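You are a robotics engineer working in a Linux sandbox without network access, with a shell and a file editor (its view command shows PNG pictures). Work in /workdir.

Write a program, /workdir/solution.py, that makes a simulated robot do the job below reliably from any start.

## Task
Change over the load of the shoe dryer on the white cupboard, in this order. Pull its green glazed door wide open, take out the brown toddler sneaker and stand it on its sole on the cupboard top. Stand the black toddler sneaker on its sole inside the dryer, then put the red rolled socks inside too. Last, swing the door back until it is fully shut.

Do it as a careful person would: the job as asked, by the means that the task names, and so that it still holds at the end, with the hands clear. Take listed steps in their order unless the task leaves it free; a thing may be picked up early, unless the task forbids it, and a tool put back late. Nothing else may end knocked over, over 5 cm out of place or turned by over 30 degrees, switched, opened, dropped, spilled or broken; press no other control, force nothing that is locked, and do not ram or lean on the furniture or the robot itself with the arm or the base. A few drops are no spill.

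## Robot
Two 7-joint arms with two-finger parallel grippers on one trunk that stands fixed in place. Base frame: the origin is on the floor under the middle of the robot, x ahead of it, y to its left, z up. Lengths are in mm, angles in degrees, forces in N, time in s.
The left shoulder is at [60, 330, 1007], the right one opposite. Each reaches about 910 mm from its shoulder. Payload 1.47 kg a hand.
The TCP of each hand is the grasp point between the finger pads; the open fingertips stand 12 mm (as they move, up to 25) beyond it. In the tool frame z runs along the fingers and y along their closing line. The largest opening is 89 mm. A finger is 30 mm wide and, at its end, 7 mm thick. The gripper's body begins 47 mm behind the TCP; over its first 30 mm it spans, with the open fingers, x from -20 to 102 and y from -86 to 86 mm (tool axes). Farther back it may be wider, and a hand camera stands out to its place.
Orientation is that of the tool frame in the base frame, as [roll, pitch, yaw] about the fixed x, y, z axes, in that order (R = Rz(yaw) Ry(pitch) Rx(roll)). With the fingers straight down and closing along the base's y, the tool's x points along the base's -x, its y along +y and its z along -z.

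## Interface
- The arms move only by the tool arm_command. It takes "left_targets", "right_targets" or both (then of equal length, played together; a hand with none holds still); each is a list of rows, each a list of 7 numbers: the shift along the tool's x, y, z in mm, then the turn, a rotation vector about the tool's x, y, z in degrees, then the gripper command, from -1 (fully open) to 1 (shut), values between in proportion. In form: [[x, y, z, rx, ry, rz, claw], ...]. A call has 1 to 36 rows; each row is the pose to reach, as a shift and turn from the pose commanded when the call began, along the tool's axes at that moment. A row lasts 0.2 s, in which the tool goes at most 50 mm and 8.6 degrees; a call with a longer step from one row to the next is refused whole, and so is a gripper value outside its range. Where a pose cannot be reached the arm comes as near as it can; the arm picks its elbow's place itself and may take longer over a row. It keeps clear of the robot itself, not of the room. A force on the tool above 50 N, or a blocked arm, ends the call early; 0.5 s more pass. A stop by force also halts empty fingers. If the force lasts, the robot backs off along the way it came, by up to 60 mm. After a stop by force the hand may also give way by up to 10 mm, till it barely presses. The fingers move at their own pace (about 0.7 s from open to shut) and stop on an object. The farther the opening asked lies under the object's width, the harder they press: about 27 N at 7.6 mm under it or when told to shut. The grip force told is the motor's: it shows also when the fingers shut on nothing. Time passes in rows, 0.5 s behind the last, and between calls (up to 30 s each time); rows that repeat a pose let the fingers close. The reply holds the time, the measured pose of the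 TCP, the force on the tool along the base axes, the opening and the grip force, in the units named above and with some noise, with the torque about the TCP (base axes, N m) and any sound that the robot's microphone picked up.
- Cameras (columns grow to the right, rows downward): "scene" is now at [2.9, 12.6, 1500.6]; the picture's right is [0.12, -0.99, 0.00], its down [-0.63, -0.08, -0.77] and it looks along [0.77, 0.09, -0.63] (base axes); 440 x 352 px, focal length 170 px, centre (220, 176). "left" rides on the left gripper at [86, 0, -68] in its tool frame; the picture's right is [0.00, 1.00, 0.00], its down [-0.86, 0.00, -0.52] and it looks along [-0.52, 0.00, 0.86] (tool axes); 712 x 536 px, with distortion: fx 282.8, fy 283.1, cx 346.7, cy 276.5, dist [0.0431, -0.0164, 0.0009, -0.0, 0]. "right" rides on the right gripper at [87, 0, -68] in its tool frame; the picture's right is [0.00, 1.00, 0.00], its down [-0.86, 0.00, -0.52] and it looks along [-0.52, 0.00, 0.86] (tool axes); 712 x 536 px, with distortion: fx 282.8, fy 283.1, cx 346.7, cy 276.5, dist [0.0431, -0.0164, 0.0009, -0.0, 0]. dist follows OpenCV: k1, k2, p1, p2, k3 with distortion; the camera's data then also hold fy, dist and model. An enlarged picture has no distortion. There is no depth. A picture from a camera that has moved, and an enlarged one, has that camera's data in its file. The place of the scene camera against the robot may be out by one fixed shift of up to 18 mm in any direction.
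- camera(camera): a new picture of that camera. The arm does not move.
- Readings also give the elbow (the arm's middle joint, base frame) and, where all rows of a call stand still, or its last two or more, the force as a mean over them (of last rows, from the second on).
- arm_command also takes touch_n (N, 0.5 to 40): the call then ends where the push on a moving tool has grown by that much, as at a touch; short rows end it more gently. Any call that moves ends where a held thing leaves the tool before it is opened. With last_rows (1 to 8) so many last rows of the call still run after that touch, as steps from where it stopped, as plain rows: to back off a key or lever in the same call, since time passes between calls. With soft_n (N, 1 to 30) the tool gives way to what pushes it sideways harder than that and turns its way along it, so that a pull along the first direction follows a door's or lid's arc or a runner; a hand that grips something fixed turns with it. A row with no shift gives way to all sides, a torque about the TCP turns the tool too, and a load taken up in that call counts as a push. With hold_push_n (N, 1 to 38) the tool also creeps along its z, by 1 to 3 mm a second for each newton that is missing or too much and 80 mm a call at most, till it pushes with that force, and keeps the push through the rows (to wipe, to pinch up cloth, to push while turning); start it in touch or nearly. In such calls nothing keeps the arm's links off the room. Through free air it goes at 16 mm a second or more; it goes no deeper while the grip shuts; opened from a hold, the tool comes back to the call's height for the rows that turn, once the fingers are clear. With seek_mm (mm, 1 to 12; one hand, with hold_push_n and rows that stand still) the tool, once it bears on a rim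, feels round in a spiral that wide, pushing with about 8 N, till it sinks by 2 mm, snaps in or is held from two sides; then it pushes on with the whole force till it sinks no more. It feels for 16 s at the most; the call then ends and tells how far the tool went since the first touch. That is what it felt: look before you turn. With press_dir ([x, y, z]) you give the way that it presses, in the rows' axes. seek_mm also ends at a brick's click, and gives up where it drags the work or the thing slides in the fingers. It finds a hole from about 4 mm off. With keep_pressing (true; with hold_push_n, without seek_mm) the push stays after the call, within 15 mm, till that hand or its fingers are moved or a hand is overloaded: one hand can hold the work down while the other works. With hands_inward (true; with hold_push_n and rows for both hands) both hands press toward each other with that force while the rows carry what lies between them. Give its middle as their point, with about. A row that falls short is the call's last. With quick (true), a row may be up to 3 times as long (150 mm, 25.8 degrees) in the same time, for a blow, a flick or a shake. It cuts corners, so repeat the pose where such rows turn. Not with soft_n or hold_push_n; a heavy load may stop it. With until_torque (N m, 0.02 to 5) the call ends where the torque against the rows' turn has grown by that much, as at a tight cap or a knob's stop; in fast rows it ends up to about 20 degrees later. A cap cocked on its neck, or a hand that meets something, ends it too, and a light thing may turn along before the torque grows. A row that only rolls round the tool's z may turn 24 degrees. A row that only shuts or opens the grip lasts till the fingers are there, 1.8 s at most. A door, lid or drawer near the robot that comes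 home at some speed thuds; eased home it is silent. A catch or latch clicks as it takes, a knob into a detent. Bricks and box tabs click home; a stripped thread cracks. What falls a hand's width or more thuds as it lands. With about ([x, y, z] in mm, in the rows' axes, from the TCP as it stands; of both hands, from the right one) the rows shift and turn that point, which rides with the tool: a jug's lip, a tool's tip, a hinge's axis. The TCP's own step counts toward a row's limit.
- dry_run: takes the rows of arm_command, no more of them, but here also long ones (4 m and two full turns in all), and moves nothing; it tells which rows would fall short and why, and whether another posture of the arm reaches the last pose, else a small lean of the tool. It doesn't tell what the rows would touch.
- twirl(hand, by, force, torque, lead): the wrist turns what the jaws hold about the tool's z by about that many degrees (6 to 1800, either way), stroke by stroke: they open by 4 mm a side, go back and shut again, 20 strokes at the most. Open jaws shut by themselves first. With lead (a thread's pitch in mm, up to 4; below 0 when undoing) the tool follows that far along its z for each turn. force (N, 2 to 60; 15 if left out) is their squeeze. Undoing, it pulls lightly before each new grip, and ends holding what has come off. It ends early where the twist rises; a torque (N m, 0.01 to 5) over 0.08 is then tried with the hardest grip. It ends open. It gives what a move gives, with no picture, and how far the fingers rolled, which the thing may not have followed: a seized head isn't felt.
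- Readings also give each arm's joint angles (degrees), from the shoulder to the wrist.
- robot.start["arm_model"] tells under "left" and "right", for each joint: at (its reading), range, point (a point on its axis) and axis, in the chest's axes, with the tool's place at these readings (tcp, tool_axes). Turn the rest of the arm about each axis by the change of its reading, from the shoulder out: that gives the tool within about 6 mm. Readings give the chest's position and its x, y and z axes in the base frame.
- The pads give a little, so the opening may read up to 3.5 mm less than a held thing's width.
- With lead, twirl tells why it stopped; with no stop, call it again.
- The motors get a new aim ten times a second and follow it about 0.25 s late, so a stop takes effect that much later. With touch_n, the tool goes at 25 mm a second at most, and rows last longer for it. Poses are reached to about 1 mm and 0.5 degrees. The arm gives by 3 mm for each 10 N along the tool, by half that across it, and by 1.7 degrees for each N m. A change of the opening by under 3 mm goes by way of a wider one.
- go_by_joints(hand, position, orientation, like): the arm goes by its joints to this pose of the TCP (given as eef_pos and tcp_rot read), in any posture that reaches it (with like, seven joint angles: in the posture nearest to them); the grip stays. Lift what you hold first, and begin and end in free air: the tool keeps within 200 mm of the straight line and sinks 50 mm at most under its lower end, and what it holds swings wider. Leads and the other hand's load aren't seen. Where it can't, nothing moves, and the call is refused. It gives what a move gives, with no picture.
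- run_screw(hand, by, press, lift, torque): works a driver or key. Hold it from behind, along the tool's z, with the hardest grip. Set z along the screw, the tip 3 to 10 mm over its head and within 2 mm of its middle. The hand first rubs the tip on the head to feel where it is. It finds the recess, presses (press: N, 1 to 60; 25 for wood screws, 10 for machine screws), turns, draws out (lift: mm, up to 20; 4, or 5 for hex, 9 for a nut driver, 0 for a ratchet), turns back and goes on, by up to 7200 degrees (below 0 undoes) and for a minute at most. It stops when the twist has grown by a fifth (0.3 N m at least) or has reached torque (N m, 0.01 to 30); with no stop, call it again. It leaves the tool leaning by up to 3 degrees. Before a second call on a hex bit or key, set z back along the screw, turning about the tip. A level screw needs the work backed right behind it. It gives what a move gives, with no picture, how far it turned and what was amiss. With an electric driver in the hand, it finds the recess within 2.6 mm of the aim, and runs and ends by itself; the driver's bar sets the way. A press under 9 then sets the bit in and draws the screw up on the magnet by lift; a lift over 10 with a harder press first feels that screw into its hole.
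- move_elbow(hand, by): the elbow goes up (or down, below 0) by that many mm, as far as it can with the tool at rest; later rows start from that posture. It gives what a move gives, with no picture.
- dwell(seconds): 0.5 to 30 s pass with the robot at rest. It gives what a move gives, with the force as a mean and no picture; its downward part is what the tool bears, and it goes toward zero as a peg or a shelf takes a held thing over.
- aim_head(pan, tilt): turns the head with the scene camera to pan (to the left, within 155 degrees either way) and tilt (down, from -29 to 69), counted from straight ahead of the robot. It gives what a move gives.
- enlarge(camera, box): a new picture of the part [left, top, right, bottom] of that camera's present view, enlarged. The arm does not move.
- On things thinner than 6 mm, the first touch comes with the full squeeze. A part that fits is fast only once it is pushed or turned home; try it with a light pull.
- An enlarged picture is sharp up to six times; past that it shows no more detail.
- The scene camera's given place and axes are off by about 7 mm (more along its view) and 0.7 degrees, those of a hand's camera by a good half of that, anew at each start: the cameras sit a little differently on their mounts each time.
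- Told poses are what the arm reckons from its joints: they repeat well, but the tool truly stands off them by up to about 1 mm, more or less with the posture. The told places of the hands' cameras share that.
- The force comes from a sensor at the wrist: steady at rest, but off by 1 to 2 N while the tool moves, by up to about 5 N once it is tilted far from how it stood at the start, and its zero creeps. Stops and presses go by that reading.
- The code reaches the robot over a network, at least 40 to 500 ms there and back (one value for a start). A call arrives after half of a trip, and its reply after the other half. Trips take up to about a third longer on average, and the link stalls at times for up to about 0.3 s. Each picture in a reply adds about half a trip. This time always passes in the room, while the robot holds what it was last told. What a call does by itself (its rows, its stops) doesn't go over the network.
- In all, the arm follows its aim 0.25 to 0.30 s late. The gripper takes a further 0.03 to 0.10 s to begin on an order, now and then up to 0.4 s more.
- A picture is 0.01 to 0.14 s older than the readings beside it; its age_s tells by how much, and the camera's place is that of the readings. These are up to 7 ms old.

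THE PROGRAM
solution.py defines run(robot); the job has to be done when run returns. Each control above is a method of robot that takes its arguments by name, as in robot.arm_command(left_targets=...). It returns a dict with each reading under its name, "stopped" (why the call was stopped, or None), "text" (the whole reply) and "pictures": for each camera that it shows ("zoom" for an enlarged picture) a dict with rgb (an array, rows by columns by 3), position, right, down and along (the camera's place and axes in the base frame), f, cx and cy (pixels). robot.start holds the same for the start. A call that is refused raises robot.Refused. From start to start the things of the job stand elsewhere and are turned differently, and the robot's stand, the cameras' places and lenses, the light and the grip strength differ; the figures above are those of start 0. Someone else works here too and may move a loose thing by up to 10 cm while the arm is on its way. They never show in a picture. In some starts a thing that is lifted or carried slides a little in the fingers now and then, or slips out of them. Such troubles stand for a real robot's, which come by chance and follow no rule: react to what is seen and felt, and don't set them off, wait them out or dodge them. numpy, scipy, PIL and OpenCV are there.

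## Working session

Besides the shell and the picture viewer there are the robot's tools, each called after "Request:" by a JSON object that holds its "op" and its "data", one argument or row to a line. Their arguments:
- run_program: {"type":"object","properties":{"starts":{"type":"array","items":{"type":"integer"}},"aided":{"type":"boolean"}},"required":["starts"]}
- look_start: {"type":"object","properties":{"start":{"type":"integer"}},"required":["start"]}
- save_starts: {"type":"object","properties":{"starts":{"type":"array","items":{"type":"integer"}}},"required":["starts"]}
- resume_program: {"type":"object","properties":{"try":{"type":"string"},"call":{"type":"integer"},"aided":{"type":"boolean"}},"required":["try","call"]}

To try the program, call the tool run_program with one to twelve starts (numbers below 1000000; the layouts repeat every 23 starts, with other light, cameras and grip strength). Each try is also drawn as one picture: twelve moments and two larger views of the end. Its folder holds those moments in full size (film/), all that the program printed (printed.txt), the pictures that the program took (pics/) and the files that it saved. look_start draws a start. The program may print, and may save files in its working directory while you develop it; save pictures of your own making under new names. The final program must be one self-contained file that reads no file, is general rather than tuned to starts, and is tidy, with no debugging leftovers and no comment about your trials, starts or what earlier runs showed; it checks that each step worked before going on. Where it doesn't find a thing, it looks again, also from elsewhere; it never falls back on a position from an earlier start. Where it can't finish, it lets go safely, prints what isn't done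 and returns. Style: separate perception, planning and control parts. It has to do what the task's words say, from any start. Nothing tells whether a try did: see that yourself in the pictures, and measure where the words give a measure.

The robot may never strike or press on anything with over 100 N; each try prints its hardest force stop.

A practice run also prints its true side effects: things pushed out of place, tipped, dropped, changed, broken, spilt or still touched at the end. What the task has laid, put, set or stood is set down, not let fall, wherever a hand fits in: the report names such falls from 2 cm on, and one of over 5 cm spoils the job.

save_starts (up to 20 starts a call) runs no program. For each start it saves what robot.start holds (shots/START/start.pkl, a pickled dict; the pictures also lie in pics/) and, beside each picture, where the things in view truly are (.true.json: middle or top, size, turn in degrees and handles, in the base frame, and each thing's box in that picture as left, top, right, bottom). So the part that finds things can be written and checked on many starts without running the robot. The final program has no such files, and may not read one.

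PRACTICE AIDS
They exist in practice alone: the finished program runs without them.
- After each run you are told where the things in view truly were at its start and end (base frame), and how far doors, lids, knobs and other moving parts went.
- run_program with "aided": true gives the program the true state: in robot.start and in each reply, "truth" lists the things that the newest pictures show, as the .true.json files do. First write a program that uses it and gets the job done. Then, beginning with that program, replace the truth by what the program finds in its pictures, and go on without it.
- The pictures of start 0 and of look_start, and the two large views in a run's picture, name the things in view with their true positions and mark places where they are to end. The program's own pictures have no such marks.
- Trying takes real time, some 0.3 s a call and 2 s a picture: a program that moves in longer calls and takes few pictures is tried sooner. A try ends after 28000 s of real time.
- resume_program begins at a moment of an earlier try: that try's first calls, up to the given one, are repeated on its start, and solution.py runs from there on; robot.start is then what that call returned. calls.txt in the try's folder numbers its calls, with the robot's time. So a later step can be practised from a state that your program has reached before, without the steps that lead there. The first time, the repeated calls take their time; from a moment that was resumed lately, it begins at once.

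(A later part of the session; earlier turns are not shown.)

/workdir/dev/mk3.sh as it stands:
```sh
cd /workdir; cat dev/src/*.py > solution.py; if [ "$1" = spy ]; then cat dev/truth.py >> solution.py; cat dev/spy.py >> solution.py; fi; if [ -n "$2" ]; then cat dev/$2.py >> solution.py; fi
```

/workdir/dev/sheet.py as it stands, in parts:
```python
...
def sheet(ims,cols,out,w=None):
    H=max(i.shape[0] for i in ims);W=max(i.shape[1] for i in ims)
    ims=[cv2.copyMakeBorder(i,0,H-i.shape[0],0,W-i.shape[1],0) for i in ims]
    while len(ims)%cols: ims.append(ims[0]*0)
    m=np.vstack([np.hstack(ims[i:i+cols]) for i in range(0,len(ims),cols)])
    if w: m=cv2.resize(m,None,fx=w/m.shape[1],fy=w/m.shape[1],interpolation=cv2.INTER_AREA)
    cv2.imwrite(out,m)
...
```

```bash
cd /workdir && python - <<'EOF'
import glob,re
for f in sorted(glob.glob('runs/*/log.txt')):
    L=open(f).read().split('\n');out=[]
    for i,l in enumerate(L):
        if l.startswith('PLAN') and 'red s' in l:
            for j in range(i+1,min(i+40,len(L))):
                if L[j].startswith('PLAN'): break
                if re.search(r'T +rolled socks',L[j]):
                    w=re.search(r' w ([\d.]+) ([\d.]+)',L[j-1]);t=re.search(r'tilt (\d+)',L[j])
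                    out.append(f"{' '.join(l.split()[6:11])} w{w and w.groups()} tilt{t.group(1)}");break
    ch=[re.search(r'changed \[([^\]]*)\]',l).group(1)+' t'+re.search(r'tilt (\S+)',l).group(1) for l in L if 'seen red' in l and 'changed' in l and float(re.search(r'changed \[\s*([\d.]+)',l).group(1))>15]
    print(f[5:16],out,ch or '')
EOF
```

```text
013_start0/ [] 
013_start12 [] 
013_start16 [] 
014_start0/ ["x-17 h30 p33 sk0 in w('41.6', '24.2') tilt2"] 
014_start12 ["x-17 h30 p45 sk0 in w('41.6', '25.3') tilt1"] 
014_start16 ["x-17 h30 p45 sk0 in w('39.2', '23.8') tilt48"] ['72.8  1.5 t44']
014_start6/ ["x-17 h30 p45 sk10 in w('46.3', '20.4') tilt0"] 
015_start11 ["x-17 h30 p33 sk0 in w('43.2', '23.2') tilt0"] 
015_start14 ["x15 h30 p147 sk0 in w('43.2', '21.7') tilt2"] 
015_start15 ["x-17 h30 p45 sk0 in w('45.2', '17.5') tilt1"] ['55.8  0.  t0']
015_start17 ["x-17 h30 p45 sk0 in w('41.6', '25.0') tilt0"] 
015_start18 ["x-17 h30 p45 sk0 in w('41.6', '26.1') tilt0"] 
015_start19 ["x-17 h30 p45 sk10 in w('50.9', '16.2') tilt1"] 
015_start20 [] 
015_start21 ["x0 h30 p90 sk0 top w('41.1', '25.7') tilt0", "x-17 h30 p45 sk0 in w('42.9', '23.3') tilt0"] 
016_start2/ ["x15 h30 p135 sk16 in w('46.0', '14.1') tilt2"] 
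016_start20 [] 
016_start3/ ["x-17 h30 p45 sk0 in w('41.5', '24.4') tilt0"] ['16.2  1.5 t0']
016_start5/ ["x15 h30 p147 sk0 in w('44.5', '21.1') tilt0"] 
019_start2/ ["x15 h30 p135 sk16 in w('42.0', '24.0') tilt2"] 
019_start20 [] 
019_start3/ ["x-17 h30 p45 sk0 in w('41.5', '24.7') tilt3"] 
019_start5/ ["x0 h42 p135 sk10 in w('46.7', '22.1') tilt2"] 
026_start24 ["x-17 h30 p33 sk0 in w('44.5', '20.6') tilt1"] 
026_start28 [] 
026_start33 ["x0 h30 p72 sk0 top w('45.6', '19.5') tilt1"] ['16.3  0.  t19']
029_start1/ ["x-17 h30 p33 sk0 r0 w('41.6', '23.0') tilt0"] 
029_start10 ["x-17 h30 p45 sk0 r0 w('41.4', '24.2') tilt0"] 
029_start13 ["x-17 h30 p45 sk10 r0 w('43.2', '24.6') tilt1"] 
029_start14 ["x15 h30 p135 sk0 r0 w('42.1', '23.7') tilt0"] 
029_start18 ["x-17 h30 p45 sk10 r0 w('43.9', '24.5') tilt2"] 
029_start22 ["x-17 h30 p33 sk0 r0 w('41.2', '24.9') tilt0"] 
029_start28 ["x15 h30 p147 sk0 r0 w('41.3', '24.4') tilt1"] 
029_start33 ["x-17 h30 p45 sk0 r0 w('42.5', '20.7') tilt1"] 
033_start1/ ["x-17 h30 p33 sk0 r0 w('42.0', '22.3') tilt0"] 
033_start11 ["x-17 h30 p45 sk0 r0 w('41.9', '23.5') tilt0"] ['60.3  1.5 t0']
033_start14 ["x15 h30 p135 sk0 r0 w('41.6', '24.0') tilt1"] 
033_start15 ["x-17 h30 p45 sk0 r0 w('42.9', '20.3') tilt1"] 
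033_start16 ["x15 h36 p148 sk0 r12 w('40.3', '22.9') tilt1"] 
033_start19 ["x-17 h30 p45 sk0 r0 w('43.7', '17.2') tilt0"] 
033_start24 ["x-17 h30 p33 sk0 r0 w('42.9', '19.1') tilt0"] 
033_start7/ ["x15 h36 p148 sk10 r12 w('42.5', '23.8') tilt1"] 
035_start46 ["x-17 h30 p45 sk0 r0 w('44.4', '16.9') tilt0"] ['54.1  0.  t0']
```

```bash
cd /workdir && sh dev/mk3.sh && cmp solution.py dev/sol_034.py && echo same
```

```text
same
```

Request:
{"op": "run_program", "data": {
  "starts": [59,60,61,62,63,64,65,66,67,68,69,70]
}}

```text
start 59: the program ran to its end; ended at 466 s after 287 calls; force stops 0; side effects: none; picture: runs/045_start59/film.png
truly, at the start (base frame, mm): shoe dryer door middle [635.0, 306.0, 953.0], turned to 0.0 degrees (shut 0.0, open 110.0); right toddler suede sneaker middle [744.0, 259.0, 869.0], turned 177.0 degrees; shoe-care cupboard top top [855.0, 450.0, 800.0], turned -90.0 degrees; right toddler mesh sneaker middle [779.0, 40.0, 835.0], turned -3.0 degrees; shoe dryer top [806.0, 307.0, 836.0], turned 87.0 degrees; rolled socks middle [761.0, -116.0, 830.0], turned 126.0 degrees; start button of the shoe dryer middle [616.0, 167.0, 1128.0], slid to -0.0 (shut 0.0, open 4.0)
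truly, at the end (base frame, mm): shoe dryer door middle [635.0, 306.0, 953.0], turned to 0.0 degrees (shut 0.0, open 110.0); right toddler suede sneaker middle [665.0, -103.0, 833.0], turned 121.0 degrees; right toddler mesh sneaker middle [757.0, 379.0, 871.0], turned 3.0 degrees; shoe dryer top [806.0, 307.0, 836.0], turned 87.0 degrees; rolled socks middle [722.0, 254.0, 866.0], turned 175.0 degrees; start button of the shoe dryer middle [616.0, 167.0, 1128.0], slid to -0.0 (shut 0.0, open 4.0)
truly, parts that move: shoe dryer door turns from 0 (shut) to 110 (open) degrees: 0 at the start, 0 to 104.2 on the way, 0 at the end; start button of the shoe dryer slides from 0 (shut) to 4 (open) mm: -0 at the start, -0 to -0 on the way, -0 at the end; shoe dryer fan turns from 0 (shut) to 360 (open) degrees: -0 at the start, -0 to -0 on the way, -0 at the end; right shoe-care cupboard door turns from 0 (shut) to 108 (open) degrees: 0 at the start, 0 to 0 on the way, 0 at the end

start 60: the program ran to its end; ended at 333 s after 178 calls; force stops 0; side effects: none; picture: runs/045_start60/film.png
truly, at the start (base frame, mm): shoe dryer door middle [569.0, 60.0, 953.0], turned to 0.0 degrees (shut 0.0, open 110.0); right toddler suede sneaker middle [680.0, 20.0, 869.0], turned -180.0 degrees; shoe-care cupboard top top [755.0, 250.0, 800.0], turned -90.0 degrees; right toddler mesh sneaker middle [704.0, -233.0, 835.0], turned 101.0 degrees; shoe dryer top [740.0, 70.0, 836.0], turned 90.0 degrees; rolled socks middle [569.0, -246.0, 830.0], turned 87.0 degrees; start button of the shoe dryer middle [557.0, -80.0, 1128.0], slid to -0.0 (shut 0.0, open 4.0); shoe dryer middle [756.0, 70.0, 977.0], turned 90.0 degrees
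truly, at the end (base frame, mm): shoe dryer door middle [569.0, 60.0, 953.0], turned to 0.0 degrees (shut 0.0, open 110.0); right toddler suede sneaker middle [832.0, -316.0, 833.0], turned -120.0 degrees; right toddler mesh sneaker middle [685.0, 132.0, 871.0], turned -3.0 degrees; shoe dryer top [740.0, 70.0, 836.0], turned 90.0 degrees; rolled socks middle [661.0, 9.0, 866.0], turned 0.0 degrees
truly, parts that move: shoe dryer door turns from 0 (shut) to 110 (open) degrees: 0 at the start, 0 to 105.2 on the way, 0 at the end; start button of the shoe dryer slides from 0 (shut) to 4 (open) mm: -0 at the start, -0 to -0 on the way, -0 at the end; shoe dryer fan turns from 0 (shut) to 360 (open) degrees: -0 at the start, -0 to -0 on the way, -0 at the end; right shoe-care cupboard door turns from 0 (shut) to 108 (open) degrees: 0 at the start, 0 to 0 on the way, 0 at the end

start 61: the program ran to its end; ended at 360 s after 189 calls; force stops 0; side effects: none; picture: runs/045_start61/film.png
truly, at the start (base frame, mm): shoe dryer door middle [569.0, -40.0, 953.0], turned to 0.0 degrees (shut 0.0, open 110.0); right toddler suede sneaker middle [680.0, -80.0, 869.0], turned -180.0 degrees; shoe-care cupboard top top [755.0, 150.0, 800.0], turned -90.0 degrees; right toddler mesh sneaker middle [756.0, -388.0, 835.0], turned -84.0 degrees; shoe dryer top [740.0, -30.0, 836.0], turned 90.0 degrees; rolled socks middle [561.0, -349.0, 830.0], turned -98.0 degrees; start button of the shoe dryer middle [557.0, -180.0, 1128.0], slid to -0.0 (shut 0.0, open 4.0); shoe dryer middle [756.0, -30.0, 977.0], turned 90.0 degrees
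truly, at the end (base frame, mm): shoe dryer door middle [569.0, -40.0, 953.0], turned to 0.0 degrees (shut 0.0, open 110.0); right toddler suede sneaker middle [656.0, -354.0, 833.0], turned -107.0 degrees; right toddler mesh sneaker middle [678.0, 48.0, 871.0], turned -126.0 degrees; shoe dryer top [740.0, -30.0, 836.0], turned 90.0 degrees; rolled socks middle [664.0, -91.0, 866.0], turned -180.0 degrees; start button of the shoe dryer middle [558.0, -180.0, 1128.0], slid to -0.0 (shut 0.0, open 4.0)
truly, parts that move: shoe dryer door turns from 0 (shut) to 110 (open) degrees: 0 at the start, 0 to 103.6 on the way, 0 at the end; start button of the shoe dryer slides from 0 (shut) to 4 (open) mm: -0 at the start, -0 to -0 on the way, -0 at the end; shoe dryer fan turns from 0 (shut) to 360 (open) degrees: -0 at the start, -0 to -0 on the way, -0 at the end; right shoe-care cupboard door turns from 0 (shut) to 108 (open) degrees: 0 at the start, 0 to 0 on the way, 0 at the end

start 62: the program ran to its end; ended at 370 s after 199 calls; force stops 0; side effects: none; picture: runs/045_start62/film.png
truly, at the start (base frame, mm): shoe dryer door middle [700.0, -27.0, 953.0], turned to 0.0 degrees (shut 0.0, open 110.0); right toddler suede sneaker middle [766.0, -124.0, 869.0], turned 144.0 degrees; right toddler mesh sneaker middle [549.0, -460.0, 835.0], turned -98.0 degrees; shoe dryer top [844.0, -118.0, 836.0], turned 54.0 degrees; rolled socks middle [597.0, -279.0, 830.0], turned -58.0 degrees; start button of the shoe dryer middle [609.0, -133.0, 1128.0], slid to -0.0 (shut 0.0, open 4.0)
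truly, at the end (base frame, mm): shoe dryer door middle [700.0, -27.0, 953.0], turned to 0.0 degrees (shut 0.0, open 110.0); right toddler suede sneaker middle [707.0, -500.0, 833.0], turned -151.0 degrees; right toddler mesh sneaker middle [791.0, -100.0, 871.0], turned -39.0 degrees; shoe dryer top [844.0, -118.0, 836.0], turned 54.0 degrees; rolled socks middle [850.0, 7.0, 866.0], turned -171.0 degrees; start button of the shoe dryer middle [609.0, -133.0, 1128.0], slid to -0.0 (shut 0.0, open 4.0)
truly, parts that move: shoe dryer door turns from 0 (shut) to 110 (open) degrees: 0 at the start, 0 to 103.6 on the way, 0 at the end; start button of the shoe dryer slides from 0 (shut) to 4 (open) mm: -0 at the start, -0 to -0 on the way, -0 at the end; shoe dryer fan turns from 0 (shut) to 360 (open) degrees: -0 at the start, -0 to -0 on the way, -0 at the end; right shoe-care cupboard door turns from 0 (shut) to 108 (open) degrees: 0 at the start, 0 to 0 on the way, 0 at the end

start 63: the program ran to its end; ended at 530 s after 333 calls; force stops 0; side effects: none; picture: runs/045_start63/film.png
truly, at the start (base frame, mm): shoe dryer door middle [667.0, 192.0, 953.0], turned to 0.0 degrees (shut 0.0, open 110.0); right toddler suede sneaker middle [781.0, 163.0, 869.0], turned -174.0 degrees; shoe-care cupboard top top [855.0, 350.0, 800.0], turned -90.0 degrees; right toddler mesh sneaker middle [801.0, -100.0, 835.0], turned 153.0 degrees; shoe dryer top [836.0, 219.0, 836.0], turned 96.0 degrees; rolled socks middle [740.0, -226.0, 830.0], turned -160.0 degrees; start button of the shoe dryer middle [669.0, 52.0, 1128.0], slid to -0.0 (shut 0.0, open 4.0)
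truly, at the end (base frame, mm): shoe dryer door middle [667.0, 192.0, 953.0], turned to 0.0 degrees (shut 0.0, open 110.0); right toddler suede sneaker middle [900.0, -223.0, 833.0], turned -153.0 degrees; shoe-care cupboard top top [855.0, 350.0, 800.0], turned -90.0 degrees; right toddler mesh sneaker middle [772.0, 299.0, 871.0], turned -173.0 degrees; shoe dryer top [836.0, 219.0, 836.0], turned 96.0 degrees; rolled socks middle [753.0, 132.0, 866.0], turned -174.0 degrees
truly, parts that move: shoe dryer door turns from 0 (shut) to 110 (open) degrees: 0 at the start, 0 to 105.2 on the way, 0 at the end; start button of the shoe dryer slides from 0 (shut) to 4 (open) mm: -0 at the start, -0 to -0 on the way, -0 at the end; shoe dryer fan turns from 0 (shut) to 360 (open) degrees: -0 at the start, -0 to -0 on the way, -0 at the end; right shoe-care cupboard door turns from 0 (shut) to 108 (open) degrees: 0 at the start, 0 to 0 on the way, 0 at the end

start 64: the program ran to its end; ended at 409 s after 240 calls; force stops 0; side effects: none; picture: runs/045_start64/film.png
truly, at the start (base frame, mm): shoe dryer door middle [619.0, 210.0, 953.0], turned to 0.0 degrees (shut 0.0, open 110.0); right toddler suede sneaker middle [730.0, 170.0, 869.0], turned -180.0 degrees; right toddler mesh sneaker middle [849.0, -68.0, 835.0], turned 143.0 degrees; shoe dryer top [790.0, 220.0, 836.0], turned 90.0 degrees; rolled socks middle [816.0, -218.0, 830.0], turned 5.0 degrees; start button of the shoe dryer middle [607.0, 70.0, 1128.0], slid to -0.0 (shut 0.0, open 4.0)
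truly, at the end (base frame, mm): shoe dryer door middle [619.0, 210.0, 953.0], turned to 0.0 degrees (shut 0.0, open 110.0); right toddler suede sneaker middle [671.0, -115.0, 833.0], turned 140.0 degrees; right toddler mesh sneaker middle [735.0, 281.0, 871.0], turned -179.0 degrees; shoe dryer top [790.0, 220.0, 836.0], turned 90.0 degrees; rolled socks middle [711.0, 140.0, 866.0], turned -8.0 degrees
truly, parts that move: shoe dryer door turns from 0 (shut) to 110 (open) degrees: 0 at the start, 0 to 104.9 on the way, 0 at the end; start button of the shoe dryer slides from 0 (shut) to 4 (open) mm: -0 at the start, -0 to -0 on the way, -0 at the end; shoe dryer fan turns from 0 (shut) to 360 (open) degrees: -0 at the start, -0 to -0 on the way, -0 at the end; right shoe-care cupboard door turns from 0 (shut) to 108 (open) degrees: 0 at the start, 0 to 0 on the way, 0 at the end

start 65: the program ran to its end; ended at 324 s after 170 calls; force stops 0; side effects: none; picture: runs/045_start65/film.png
truly, at the start (base frame, mm): shoe dryer door middle [619.0, -11.0, 953.0], turned to 0.0 degrees (shut 0.0, open 110.0); right toddler suede sneaker middle [724.0, -64.0, 869.0], turned 173.0 degrees; shoe-care cupboard top top [805.0, 100.0, 800.0], turned -90.0 degrees; right toddler mesh sneaker middle [835.0, -382.0, 835.0], turned -100.0 degrees; shoe dryer top [789.0, -21.0, 836.0], turned 83.0 degrees; rolled socks middle [689.0, -389.0, 830.0], turned -172.0 degrees; start button of the shoe dryer middle [591.0, -148.0, 1128.0], slid to -0.0 (shut 0.0, open 4.0)
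truly, at the end (base frame, mm): shoe dryer door middle [619.0, -11.0, 953.0], turned to 0.0 degrees (shut 0.0, open 110.0); right toddler suede sneaker middle [653.0, -277.0, 833.0], turned -166.0 degrees; shoe-care cupboard top top [805.0, 100.0, 800.0], turned -90.0 degrees; right toddler mesh sneaker middle [744.0, 61.0, 871.0], turned -170.0 degrees; shoe dryer top [789.0, -21.0, 836.0], turned 83.0 degrees; rolled socks middle [702.0, -72.0, 866.0], turned 168.0 degrees; start button of the shoe dryer middle [591.0, -148.0, 1128.0], slid to -0.0 (shut 0.0, open 4.0)
truly, parts that move: shoe dryer door turns from 0 (shut) to 110 (open) degrees: 0 at the start, 0 to 104.5 on the way, 0 at the end; start button of the shoe dryer slides from 0 (shut) to 4 (open) mm: -0 at the start, -0 to -0 on the way, -0 at the end; shoe dryer fan turns from 0 (shut) to 360 (open) degrees: -0 at the start, -0 to -0 on the way, 0 at the end; right shoe-care cupboard door turns from 0 (shut) to 108 (open) degrees: 0 at the start, 0 to 0 on the way, 0 at the end

start 66: the program ran to its end; ended at 371 s after 182 calls; force stops 0; side effects: none; picture: runs/045_start66/film.png
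truly, at the start (base frame, mm): shoe dryer door middle [569.0, 60.0, 953.0], turned to 0.0 degrees (shut 0.0, open 110.0); right toddler suede sneaker middle [680.0, 20.0, 869.0], turned -180.0 degrees; right toddler mesh sneaker middle [713.0, -248.0, 835.0], turned 62.0 degrees; shoe dryer top [740.0, 70.0, 836.0], turned 90.0 degrees; rolled socks middle [587.0, -259.0, 830.0], turned -95.0 degrees; start button of the shoe dryer middle [558.0, -80.0, 1128.0], slid to -0.0 (shut 0.0, open 4.0); shoe dryer middle [756.0, 70.0, 977.0], turned 90.0 degrees
truly, at the end (base frame, mm): shoe dryer door middle [569.0, 60.0, 953.0], turned to 0.0 degrees (shut 0.0, open 110.0); right toddler suede sneaker middle [853.0, -316.0, 833.0], turned -135.0 degrees; right toddler mesh sneaker middle [683.0, 151.0, 871.0], turned 16.0 degrees; shoe dryer top [740.0, 70.0, 836.0], turned 90.0 degrees; rolled socks middle [662.0, 11.0, 866.0], turned -180.0 degrees
truly, parts that move: shoe dryer door turns from 0 (shut) to 110 (open) degrees: 0 at the start, 0 to 104.2 on the way, 0 at the end; start button of the shoe dryer slides from 0 (shut) to 4 (open) mm: -0 at the start, -0 to -0 on the way, -0 at the end; shoe dryer fan turns from 0 (shut) to 360 (open) degrees: -0 at the start, -0 to -0 on the way, -0 at the end; right shoe-care cupboard door turns from 0 (shut) to 108 (open) degrees: 0 at the start, 0 to 0 on the way, 0 at the end

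start 67: the program ran to its end; ended at 377 s after 226 calls; force stops 0; side effects: none; picture: runs/045_start67/film.png
truly, at the start (base frame, mm): shoe dryer door middle [756.0, 127.0, 953.0], turned to 0.0 degrees (shut 0.0, open 110.0); right toddler suede sneaker middle [868.0, 91.0, 869.0], turned -178.0 degrees; right toddler mesh sneaker middle [902.0, -174.0, 835.0], turned -110.0 degrees; shoe dryer top [926.0, 144.0, 836.0], turned 92.0 degrees; rolled socks middle [717.0, -226.0, 830.0], turned -92.0 degrees; start button of the shoe dryer middle [749.0, -13.0, 1128.0], slid to -0.0 (shut 0.0, open 4.0)
truly, at the end (base frame, mm): shoe dryer door middle [756.0, 127.0, 953.0], turned to 0.0 degrees (shut 0.0, open 110.0); right toddler suede sneaker middle [794.0, -122.0, 833.0], turned -169.0 degrees; right toddler mesh sneaker middle [856.0, 78.0, 871.0], turned -164.0 degrees; shoe dryer top [926.0, 144.0, 836.0], turned 92.0 degrees; rolled socks middle [845.0, 203.0, 866.0], turned 2.0 degrees
truly, parts that move: shoe dryer door turns from 0 (shut) to 110 (open) degrees: 0 at the start, 0 to 105.8 on the way, 0 at the end; start button of the shoe dryer slides from 0 (shut) to 4 (open) mm: -0 at the start, -0 to -0 on the way, -0 at the end; shoe dryer fan turns from 0 (shut) to 360 (open) degrees: -0 at the start, -0 to -0 on the way, -0 at the end; right shoe-care cupboard door turns from 0 (shut) to 108 (open) degrees: 0 at the start, 0 to 0 on the way, 0 at the end

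start 68: the program ran to its end; ended at 408 s after 205 calls; force stops 0; side effects: none; picture: runs/045_start68/film.png
truly, at the start (base frame, mm): shoe dryer door middle [569.0, 60.0, 953.0], turned to 0.0 degrees (shut 0.0, open 110.0); right toddler suede sneaker middle [680.0, 20.0, 869.0], turned -180.0 degrees; shoe-care cupboard top top [755.0, 250.0, 800.0], turned -90.0 degrees; right toddler mesh sneaker middle [718.0, -316.0, 835.0], turned -131.0 degrees; shoe dryer top [740.0, 70.0, 836.0], turned 90.0 degrees; rolled socks middle [575.0, -274.0, 830.0], turned 22.0 degrees; start button of the shoe dryer middle [557.0, -80.0, 1128.0], slid to -0.0 (shut 0.0, open 4.0); shoe dryer middle [756.0, 70.0, 977.0], turned 90.0 degrees
truly, at the end (base frame, mm): shoe dryer door middle [569.0, 60.0, 953.0], turned to 0.0 degrees (shut 0.0, open 110.0); right toddler suede sneaker middle [852.0, -315.0, 833.0], turned -119.0 degrees; right toddler mesh sneaker middle [687.0, 152.0, 871.0], turned -172.0 degrees; shoe dryer top [740.0, 70.0, 836.0], turned 90.0 degrees; rolled socks middle [662.0, 10.0, 866.0], turned 0.0 degrees
truly, parts that move: shoe dryer door turns from 0 (shut) to 110 (open) degrees: 0 at the start, 0 to 105.1 on the way, 0 at the end; start button of the shoe dryer slides from 0 (shut) to 4 (open) mm: -0 at the start, -0 to -0 on the way, -0 at the end; shoe dryer fan turns from 0 (shut) to 360 (open) degrees: -0 at the start, -0 to -0 on the way, 0 at the end; right shoe-care cupboard door turns from 0 (shut) to 108 (open) degrees: 0 at the start, 0 to 0 on the way, 0 at the end

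start 69: the program ran to its end; ended at 332 s after 167 calls; force stops 0; side effects: none; picture: runs/045_start69/film.png
truly, at the start (base frame, mm): shoe dryer door middle [603.0, 84.0, 953.0], turned to 0.0 degrees (shut 0.0, open 110.0); right toddler suede sneaker middle [716.0, 49.0, 869.0], turned -177.0 degrees; shoe-care cupboard top top [855.0, 300.0, 800.0], turned -90.0 degrees; right toddler mesh sneaker middle [778.0, -235.0, 835.0], turned -87.0 degrees; shoe dryer top [773.0, 103.0, 836.0], turned 93.0 degrees; rolled socks middle [662.0, -291.0, 830.0], turned 74.0 degrees; start button of the shoe dryer middle [599.0, -57.0, 1128.0], slid to -0.0 (shut 0.0, open 4.0)
truly, at the end (base frame, mm): shoe dryer door middle [603.0, 84.0, 953.0], turned to 0.0 degrees (shut 0.0, open 110.0); right toddler suede sneaker middle [935.0, -268.0, 833.0], turned -161.0 degrees; shoe-care cupboard top top [855.0, 300.0, 800.0], turned -90.0 degrees; right toddler mesh sneaker middle [706.0, 158.0, 871.0], turned -127.0 degrees; shoe dryer top [773.0, 103.0, 836.0], turned 93.0 degrees; rolled socks middle [698.0, 21.0, 866.0], turned 3.0 degrees
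truly, parts that move: shoe dryer door turns from 0 (shut) to 110 (open) degrees: 0 at the start, 0 to 103.8 on the way, 0 at the end; start button of the shoe dryer slides from 0 (shut) to 4 (open) mm: -0 at the start, -0 to -0 on the way, -0 at the end; shoe dryer fan turns from 0 (shut) to 360 (open) degrees: -0 at the start, -0 to -0 on the way, -0 at the end; right shoe-care cupboard door turns from 0 (shut) to 108 (open) degrees: 0 at the start, 0 to 0 on the way, 0 at the end

start 70: the program ran to its end; ended at 387 s after 194 calls; force stops 0; side effects: none; picture: runs/045_start70/film.png
truly, at the start (base frame, mm): shoe dryer door middle [595.0, 73.0, 953.0], turned to 0.0 degrees (shut 0.0, open 110.0); right toddler suede sneaker middle [700.0, 17.0, 869.0], turned 172.0 degrees; shoe-care cupboard top top [805.0, 200.0, 800.0], turned -90.0 degrees; right toddler mesh sneaker middle [784.0, -349.0, 835.0], turned 90.0 degrees; shoe dryer top [766.0, 59.0, 836.0], turned 82.0 degrees; rolled socks middle [632.0, -342.0, 830.0], turned -103.0 degrees; start button of the shoe dryer middle [564.0, -64.0, 1128.0], slid to -0.0 (shut 0.0, open 4.0)
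truly, at the end (base frame, mm): shoe dryer door middle [595.0, 73.0, 953.0], turned to 0.0 degrees (shut 0.0, open 110.0); right toddler suede sneaker middle [696.0, -220.0, 833.0], turned -166.0 degrees; right toddler mesh sneaker middle [723.0, 144.0, 871.0], turned 8.0 degrees; shoe dryer top [766.0, 59.0, 836.0], turned 82.0 degrees; rolled socks middle [680.0, 11.0, 866.0], turned 172.0 degrees
truly, parts that move: shoe dryer door turns from 0 (shut) to 110 (open) degrees: 0 at the start, 0 to 105.4 on the way, 0 at the end; start button of the shoe dryer slides from 0 (shut) to 4 (open) mm: -0 at the start, -0 to -0 on the way, -0 at the end; shoe dryer fan turns from 0 (shut) to 360 (open) degrees: -0 at the start, -0 to -0 on the way, -0 at the end; right shoe-care cupboard door turns from 0 (shut) to 108 (open) degrees: 0 at the start, 0 to 0 on the way, 0 at the end
```

```bash
cd /workdir && cat > dev/sh.py <<'EOF'
import sys,glob,os
from PIL import Image,ImageDraw
D=sys.argv[1];lo,hi=map(int,sys.argv[2:4])
fs=[f for f in sorted(glob.glob(f'/workdir/runs/{D}/pics/*.png')) if lo<=int(os.path.basename(f)[:3])<=hi][:25]
W,H=300,226
s=Image.new('RGB',(5*W,(len(fs)+4)//5*H))
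for i,f in enumerate(fs):
    m=Image.open(f).convert('RGB').resize((W,H));ImageDraw.Draw(m).text((5,5),os.path.basename(f),fill='yellow');s.paste(m,((i%5)*W,(i//5)*H))
s.save('/workdir/dev/'+(sys.argv[4] if len(sys.argv)>4 else 'sheet.png'))
EOF
python dev/sh.py 045_start63 80 400; python dev/sh.py 045_start59 80 400 sheet0.png
```

```text
(no output)
```

View /workdir/dev/sheet.png

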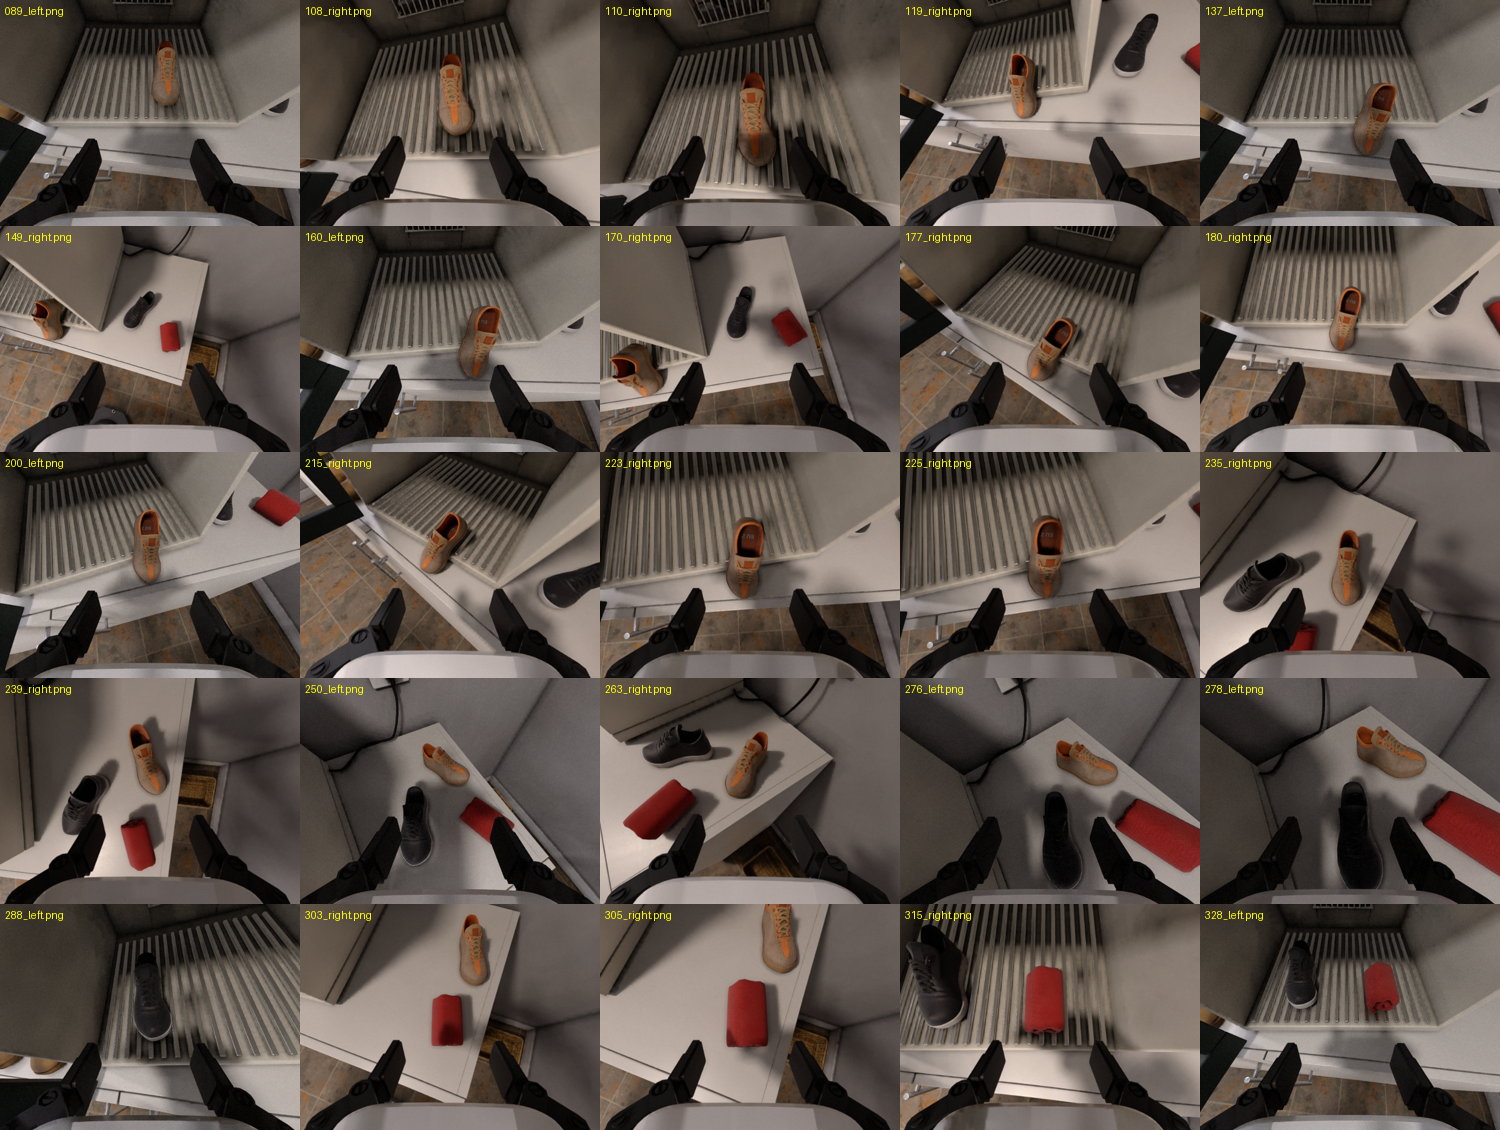

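View /workdir/dev/sheet0.png

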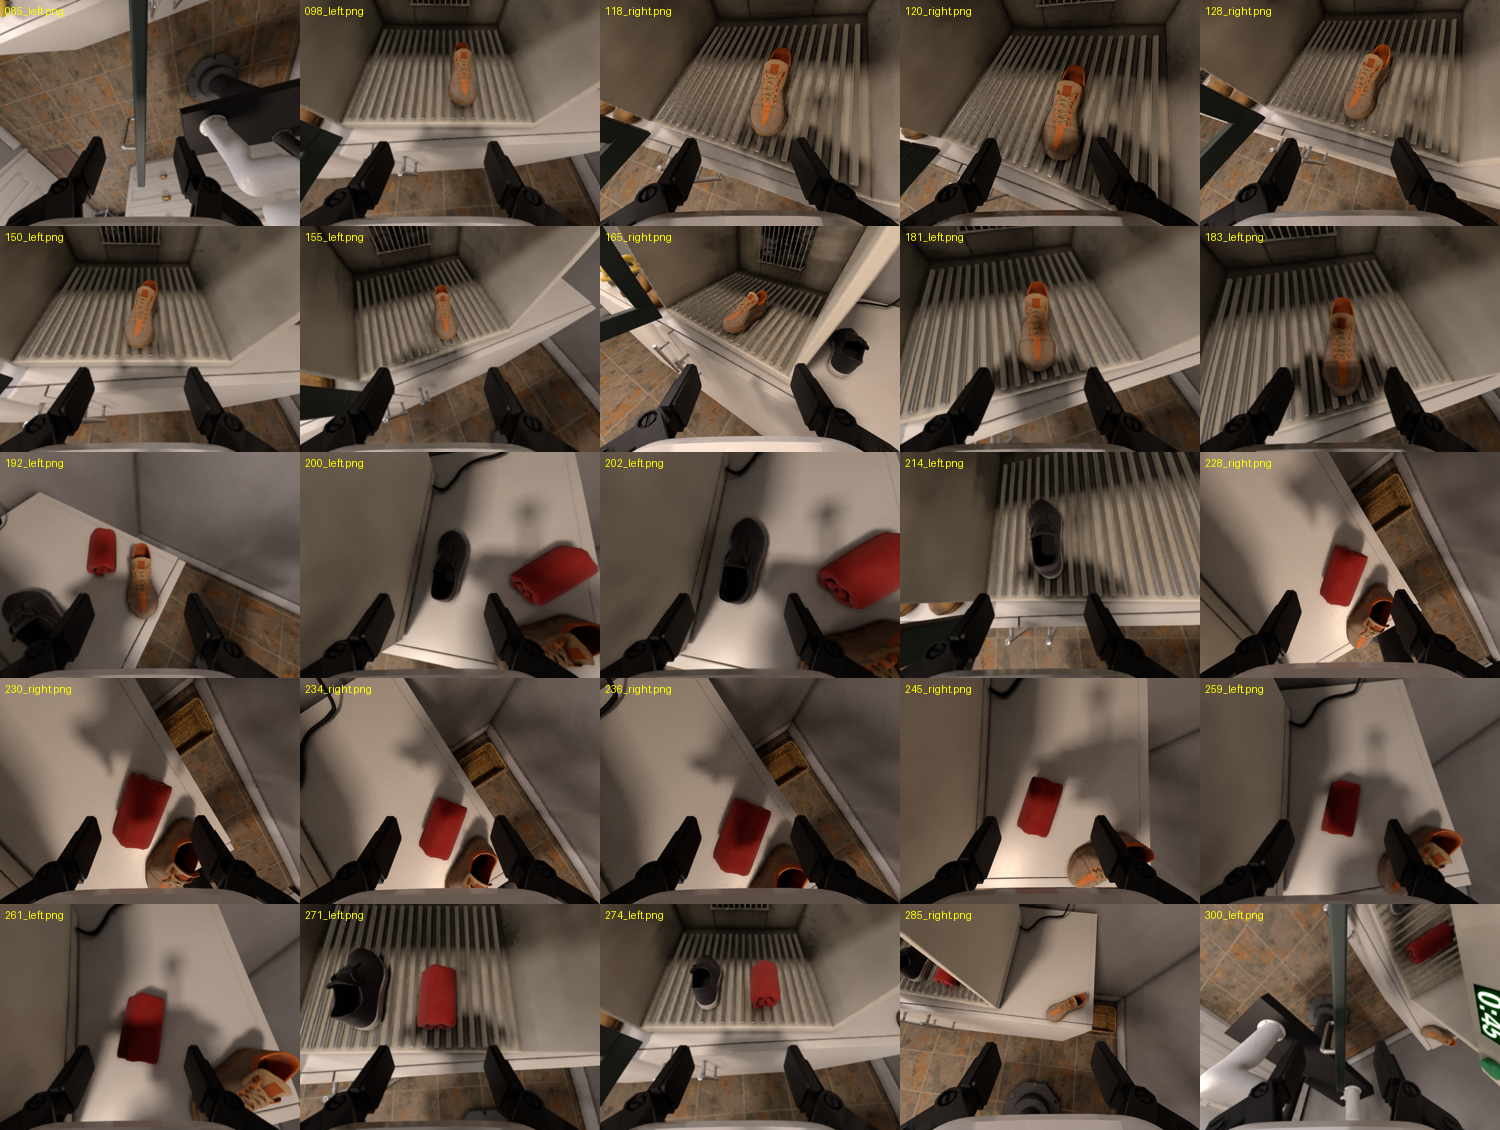

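```bash
cd /workdir && for d in runs/034_* runs/039_* runs/045_*; do echo -n "${d##*start}:$(ls $d/pics | grep -c png) "; cmp -s $d/solution.py dev/sol_034.py || echo -n "DIFF "; done; echo; cat runs/034_*/printed.txt runs/039_*/printed.txt runs/045_*/printed.txt; python - <<'EOF'
# length of each run of consecutive arm_command calls that follows two approach pictures (a full pick-and-place has 8 to 10)
import glob,re
for d in sorted(glob.glob('/workdir/runs/034_*')+glob.glob('/workdir/runs/039_*')+glob.glob('/workdir/runs/045_*')):
    s=''.join({'arm_command':'a','camera':'C','go_by_joints':'j','enlarge':'Z'}.get(l.split()[-1],'?') for l in open(d+'/calls.txt') if l.strip() and l[0].isdigit())
    print(d[-2:],[len(m.group(1)) for m in re.finditer(r'CaC(a+)',s)],end=' | ')
EOF
```

```text
35:41 36:33 37:30 38:26 39:26 40:26 41:29 42:26 43:26 44:28 45:26 46:21 47:27 48:26 49:27 50:26 51:28 52:29 53:26 54:33 55:29 56:29 57:30 58:29 59:37 60:26 61:26 62:26 63:40 64:31 65:26 66:26 67:32 68:30 69:26 70:26 
Stopped, as the brown sneaker could not be found. Not done: stand the brown sneaker on the cupboard; stand the black sneaker in the dryer; put the socks into the dryer; check the load; shut the door
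35 [6, 7, 7, 9, 8] | 36 [7, 9, 1, 1, 7, 8] | 37 [7, 8, 8] | 38 [7, 8, 8] | 39 [7, 8, 9] | 40 [7, 8, 8] | 41 [7, 7, 8, 8] | 42 [8, 8, 8] | 43 [8, 8, 8] | 44 [8, 8, 8] | 45 [7, 8, 8] | 46 [6] | 47 [7, 8, 8] | 48 [7, 8, 9] | 49 [8, 8, 8] | 50 [7, 8, 8] | 51 [7, 8, 1, 8] | 52 [7, 8, 10, 8] | 53 [7, 8, 8] | 54 [7, 8, 8, 8] | 55 [7, 8, 6, 8] | 56 [7, 8, 8, 8] | 57 [7, 8, 8] | 58 [7, 7, 8, 8] | 59 [6, 7, 9, 1, 7, 8] | 60 [7, 8, 8] | 61 [7, 8, 8] | 62 [7, 8, 8] | 63 [6, 8, 8, 8] | 64 [7, 7, 8, 8] | 65 [7, 8, 8] | 66 [7, 8, 8] | 67 [7, 6, 8, 9] | 68 [7, 8, 8] | 69 [7, 9, 8] | 70 [7, 9, 8] | 
```

```bash
cd /workdir && python - <<'EOF'
import glob,os
from PIL import Image,ImageDraw
rows=[]
for D,n in (('039_start55',(15,25)),('045_start67',(13,23)),('039_start52',(15,25))):
    fs=sorted(glob.glob(f'runs/{D}/pics/*.png'))[n[0]:n[1]];rows+=[(D,f) for f in fs]
W,H=300,226
s=Image.new('RGB',(5*W,6*H))
for i,(D,f) in enumerate(rows):
    m=Image.open(f).convert('RGB').resize((W,H));ImageDraw.Draw(m).text((5,5),D[-2:]+' '+os.path.basename(f),fill='yellow');s.paste(m,((i%5)*W,(i//5)*H))
s.save('dev/sheet.png')
EOF
```

```text
(no output)
```

View /workdir/dev/sheet.png

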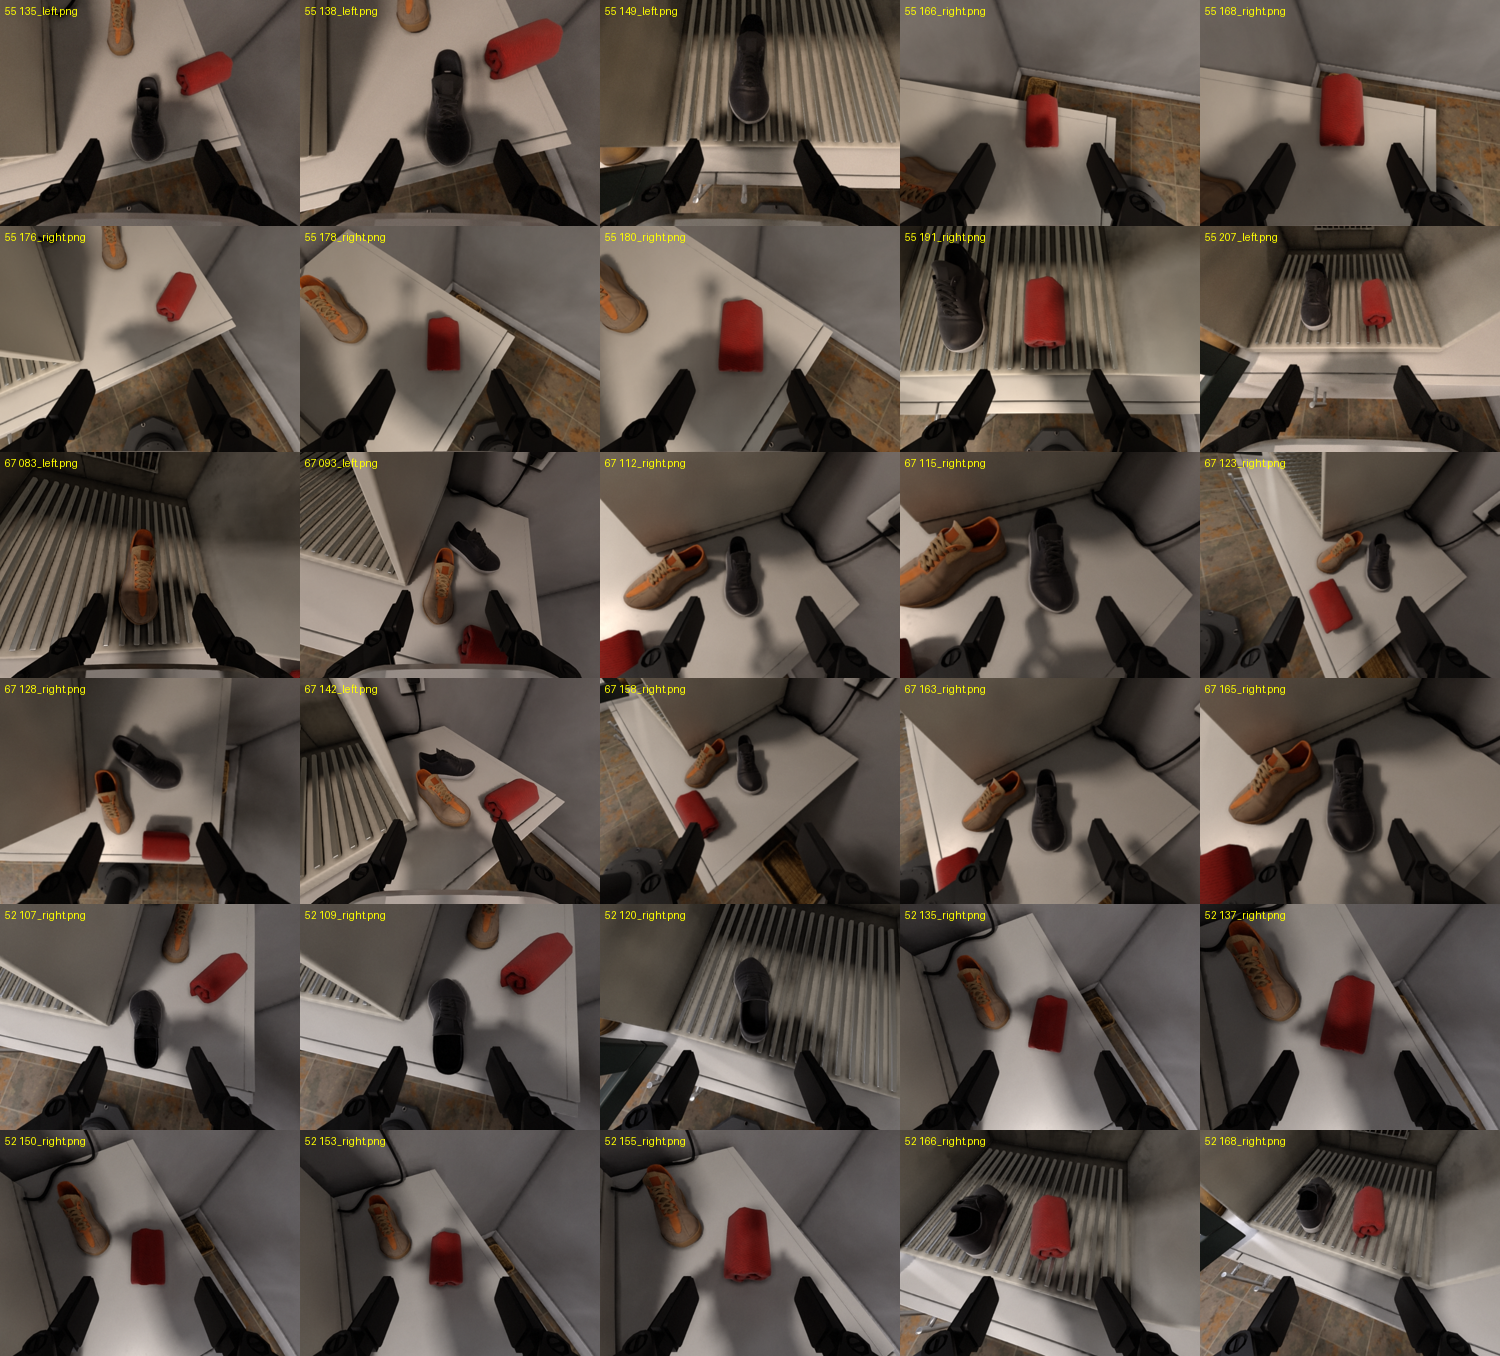

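```bash
cd /workdir && sed -n 108,128p runs/039_start52/calls.txt | tr '\n' ';'; cat > solution.py <<'EOF'
def run(robot):
    r=robot.start
    print([l for l in r['text'].split('\n') if l.startswith(('right_eef','right_force','right_grip','right_finger','stopped','heard'))])
    print([(t['name'],t.get('centre'),t.get('yaw'),t.get('tilt')) for t in r.get('truth',[]) if 'socks' in t['name']])
EOF
```

```text
108 180.5 s go_by_joints;109 181.6 s go_by_joints;110 182.8 s go_by_joints;111 182.8 s camera;112 185.4 s arm_command;113 185.4 s camera;114 188.9 s arm_command;115 193.8 s arm_command;116 194.9 s arm_command;117 198.5 s arm_command;118 201.7 s arm_command;119 205.4 s arm_command;120 206.6 s arm_command;121 208.0 s arm_command;122 209.2 s arm_command;123 211.2 s arm_command;124 211.2 s camera;125 213.4 s go_by_joints;126 213.5 s camera;127 215.5 s arm_command;128 215.6 s camera;
```

Request:
{"op": "resume_program", "data": {
  "try": "039_start52",
  "call": 118,
  "aided": true
}}

```text
start 52: the program ran to its end; ended at 202 s after 0 calls; force stops 0; side effects: sock pair is still touched; picture: runs/046_start52/film.png
truly, at the start (base frame, mm): shoe dryer door middle [669.0, 60.0, 953.0], turned to 0.0 degrees (shut 0.0, open 110.0); right toddler suede sneaker middle [780.0, 20.0, 869.0], turned -180.0 degrees; right toddler mesh sneaker middle [694.0, -196.0, 835.0], turned 14.0 degrees; shoe dryer top [840.0, 70.0, 836.0], turned 90.0 degrees; rolled socks middle [805.0, -311.0, 830.0], turned 144.0 degrees; start button of the shoe dryer middle [658.0, -80.0, 1128.0], slid to -0.0 (shut 0.0, open 4.0)
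truly, at the end (base frame, mm): shoe dryer door middle [457.0, 319.0, 953.0], turned to 105.3 degrees (shut 0.0, open 110.0); right toddler suede sneaker middle [912.0, -224.0, 833.0], turned 179.0 degrees; shoe-care cupboard top top [855.0, 250.0, 800.0], turned -90.0 degrees; right toddler mesh sneaker middle [769.0, 133.0, 871.0], turned 16.0 degrees; shoe dryer top [840.0, 70.0, 836.0], turned 90.0 degrees; rolled socks middle [659.0, -28.0, 874.0], turned 178.0 degrees; shoe dryer middle [856.0, 70.0, 977.0], turned 90.0 degrees; right shoe-care cupboard door middle [614.0, -74.0, 441.0], turned to 0.0 degrees (shut 0.0, open 108.0)
truly, parts that move: shoe dryer door turns from 0 (shut) to 110 (open) degrees: 0 at the start, 0 to 105.3 on the way, 105.3 at the end; start button of the shoe dryer slides from 0 (shut) to 4 (open) mm: -0 at the start, -0 to -0 on the way, -0 at the end; right shoe-care cupboard door turns from 0 (shut) to 108 (open) degrees: 0 at the start, 0 to 0 on the way, 0 at the end
['right_eef_pos: [636.5, -27.5, 885.6]', 'right_force: [-3.0, -0.8, -0.7]', 'right_grip_width: 41.2', 'right_finger_force: 24.5', "stopped in row 3 (right hand): the force on the tool changed by as much as was asked; the commanded pose now lies on the row's line, as far along as the tool got"]
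[('rolled socks', [659.0, -28.0, 874.0], 178.0, 31)]
```

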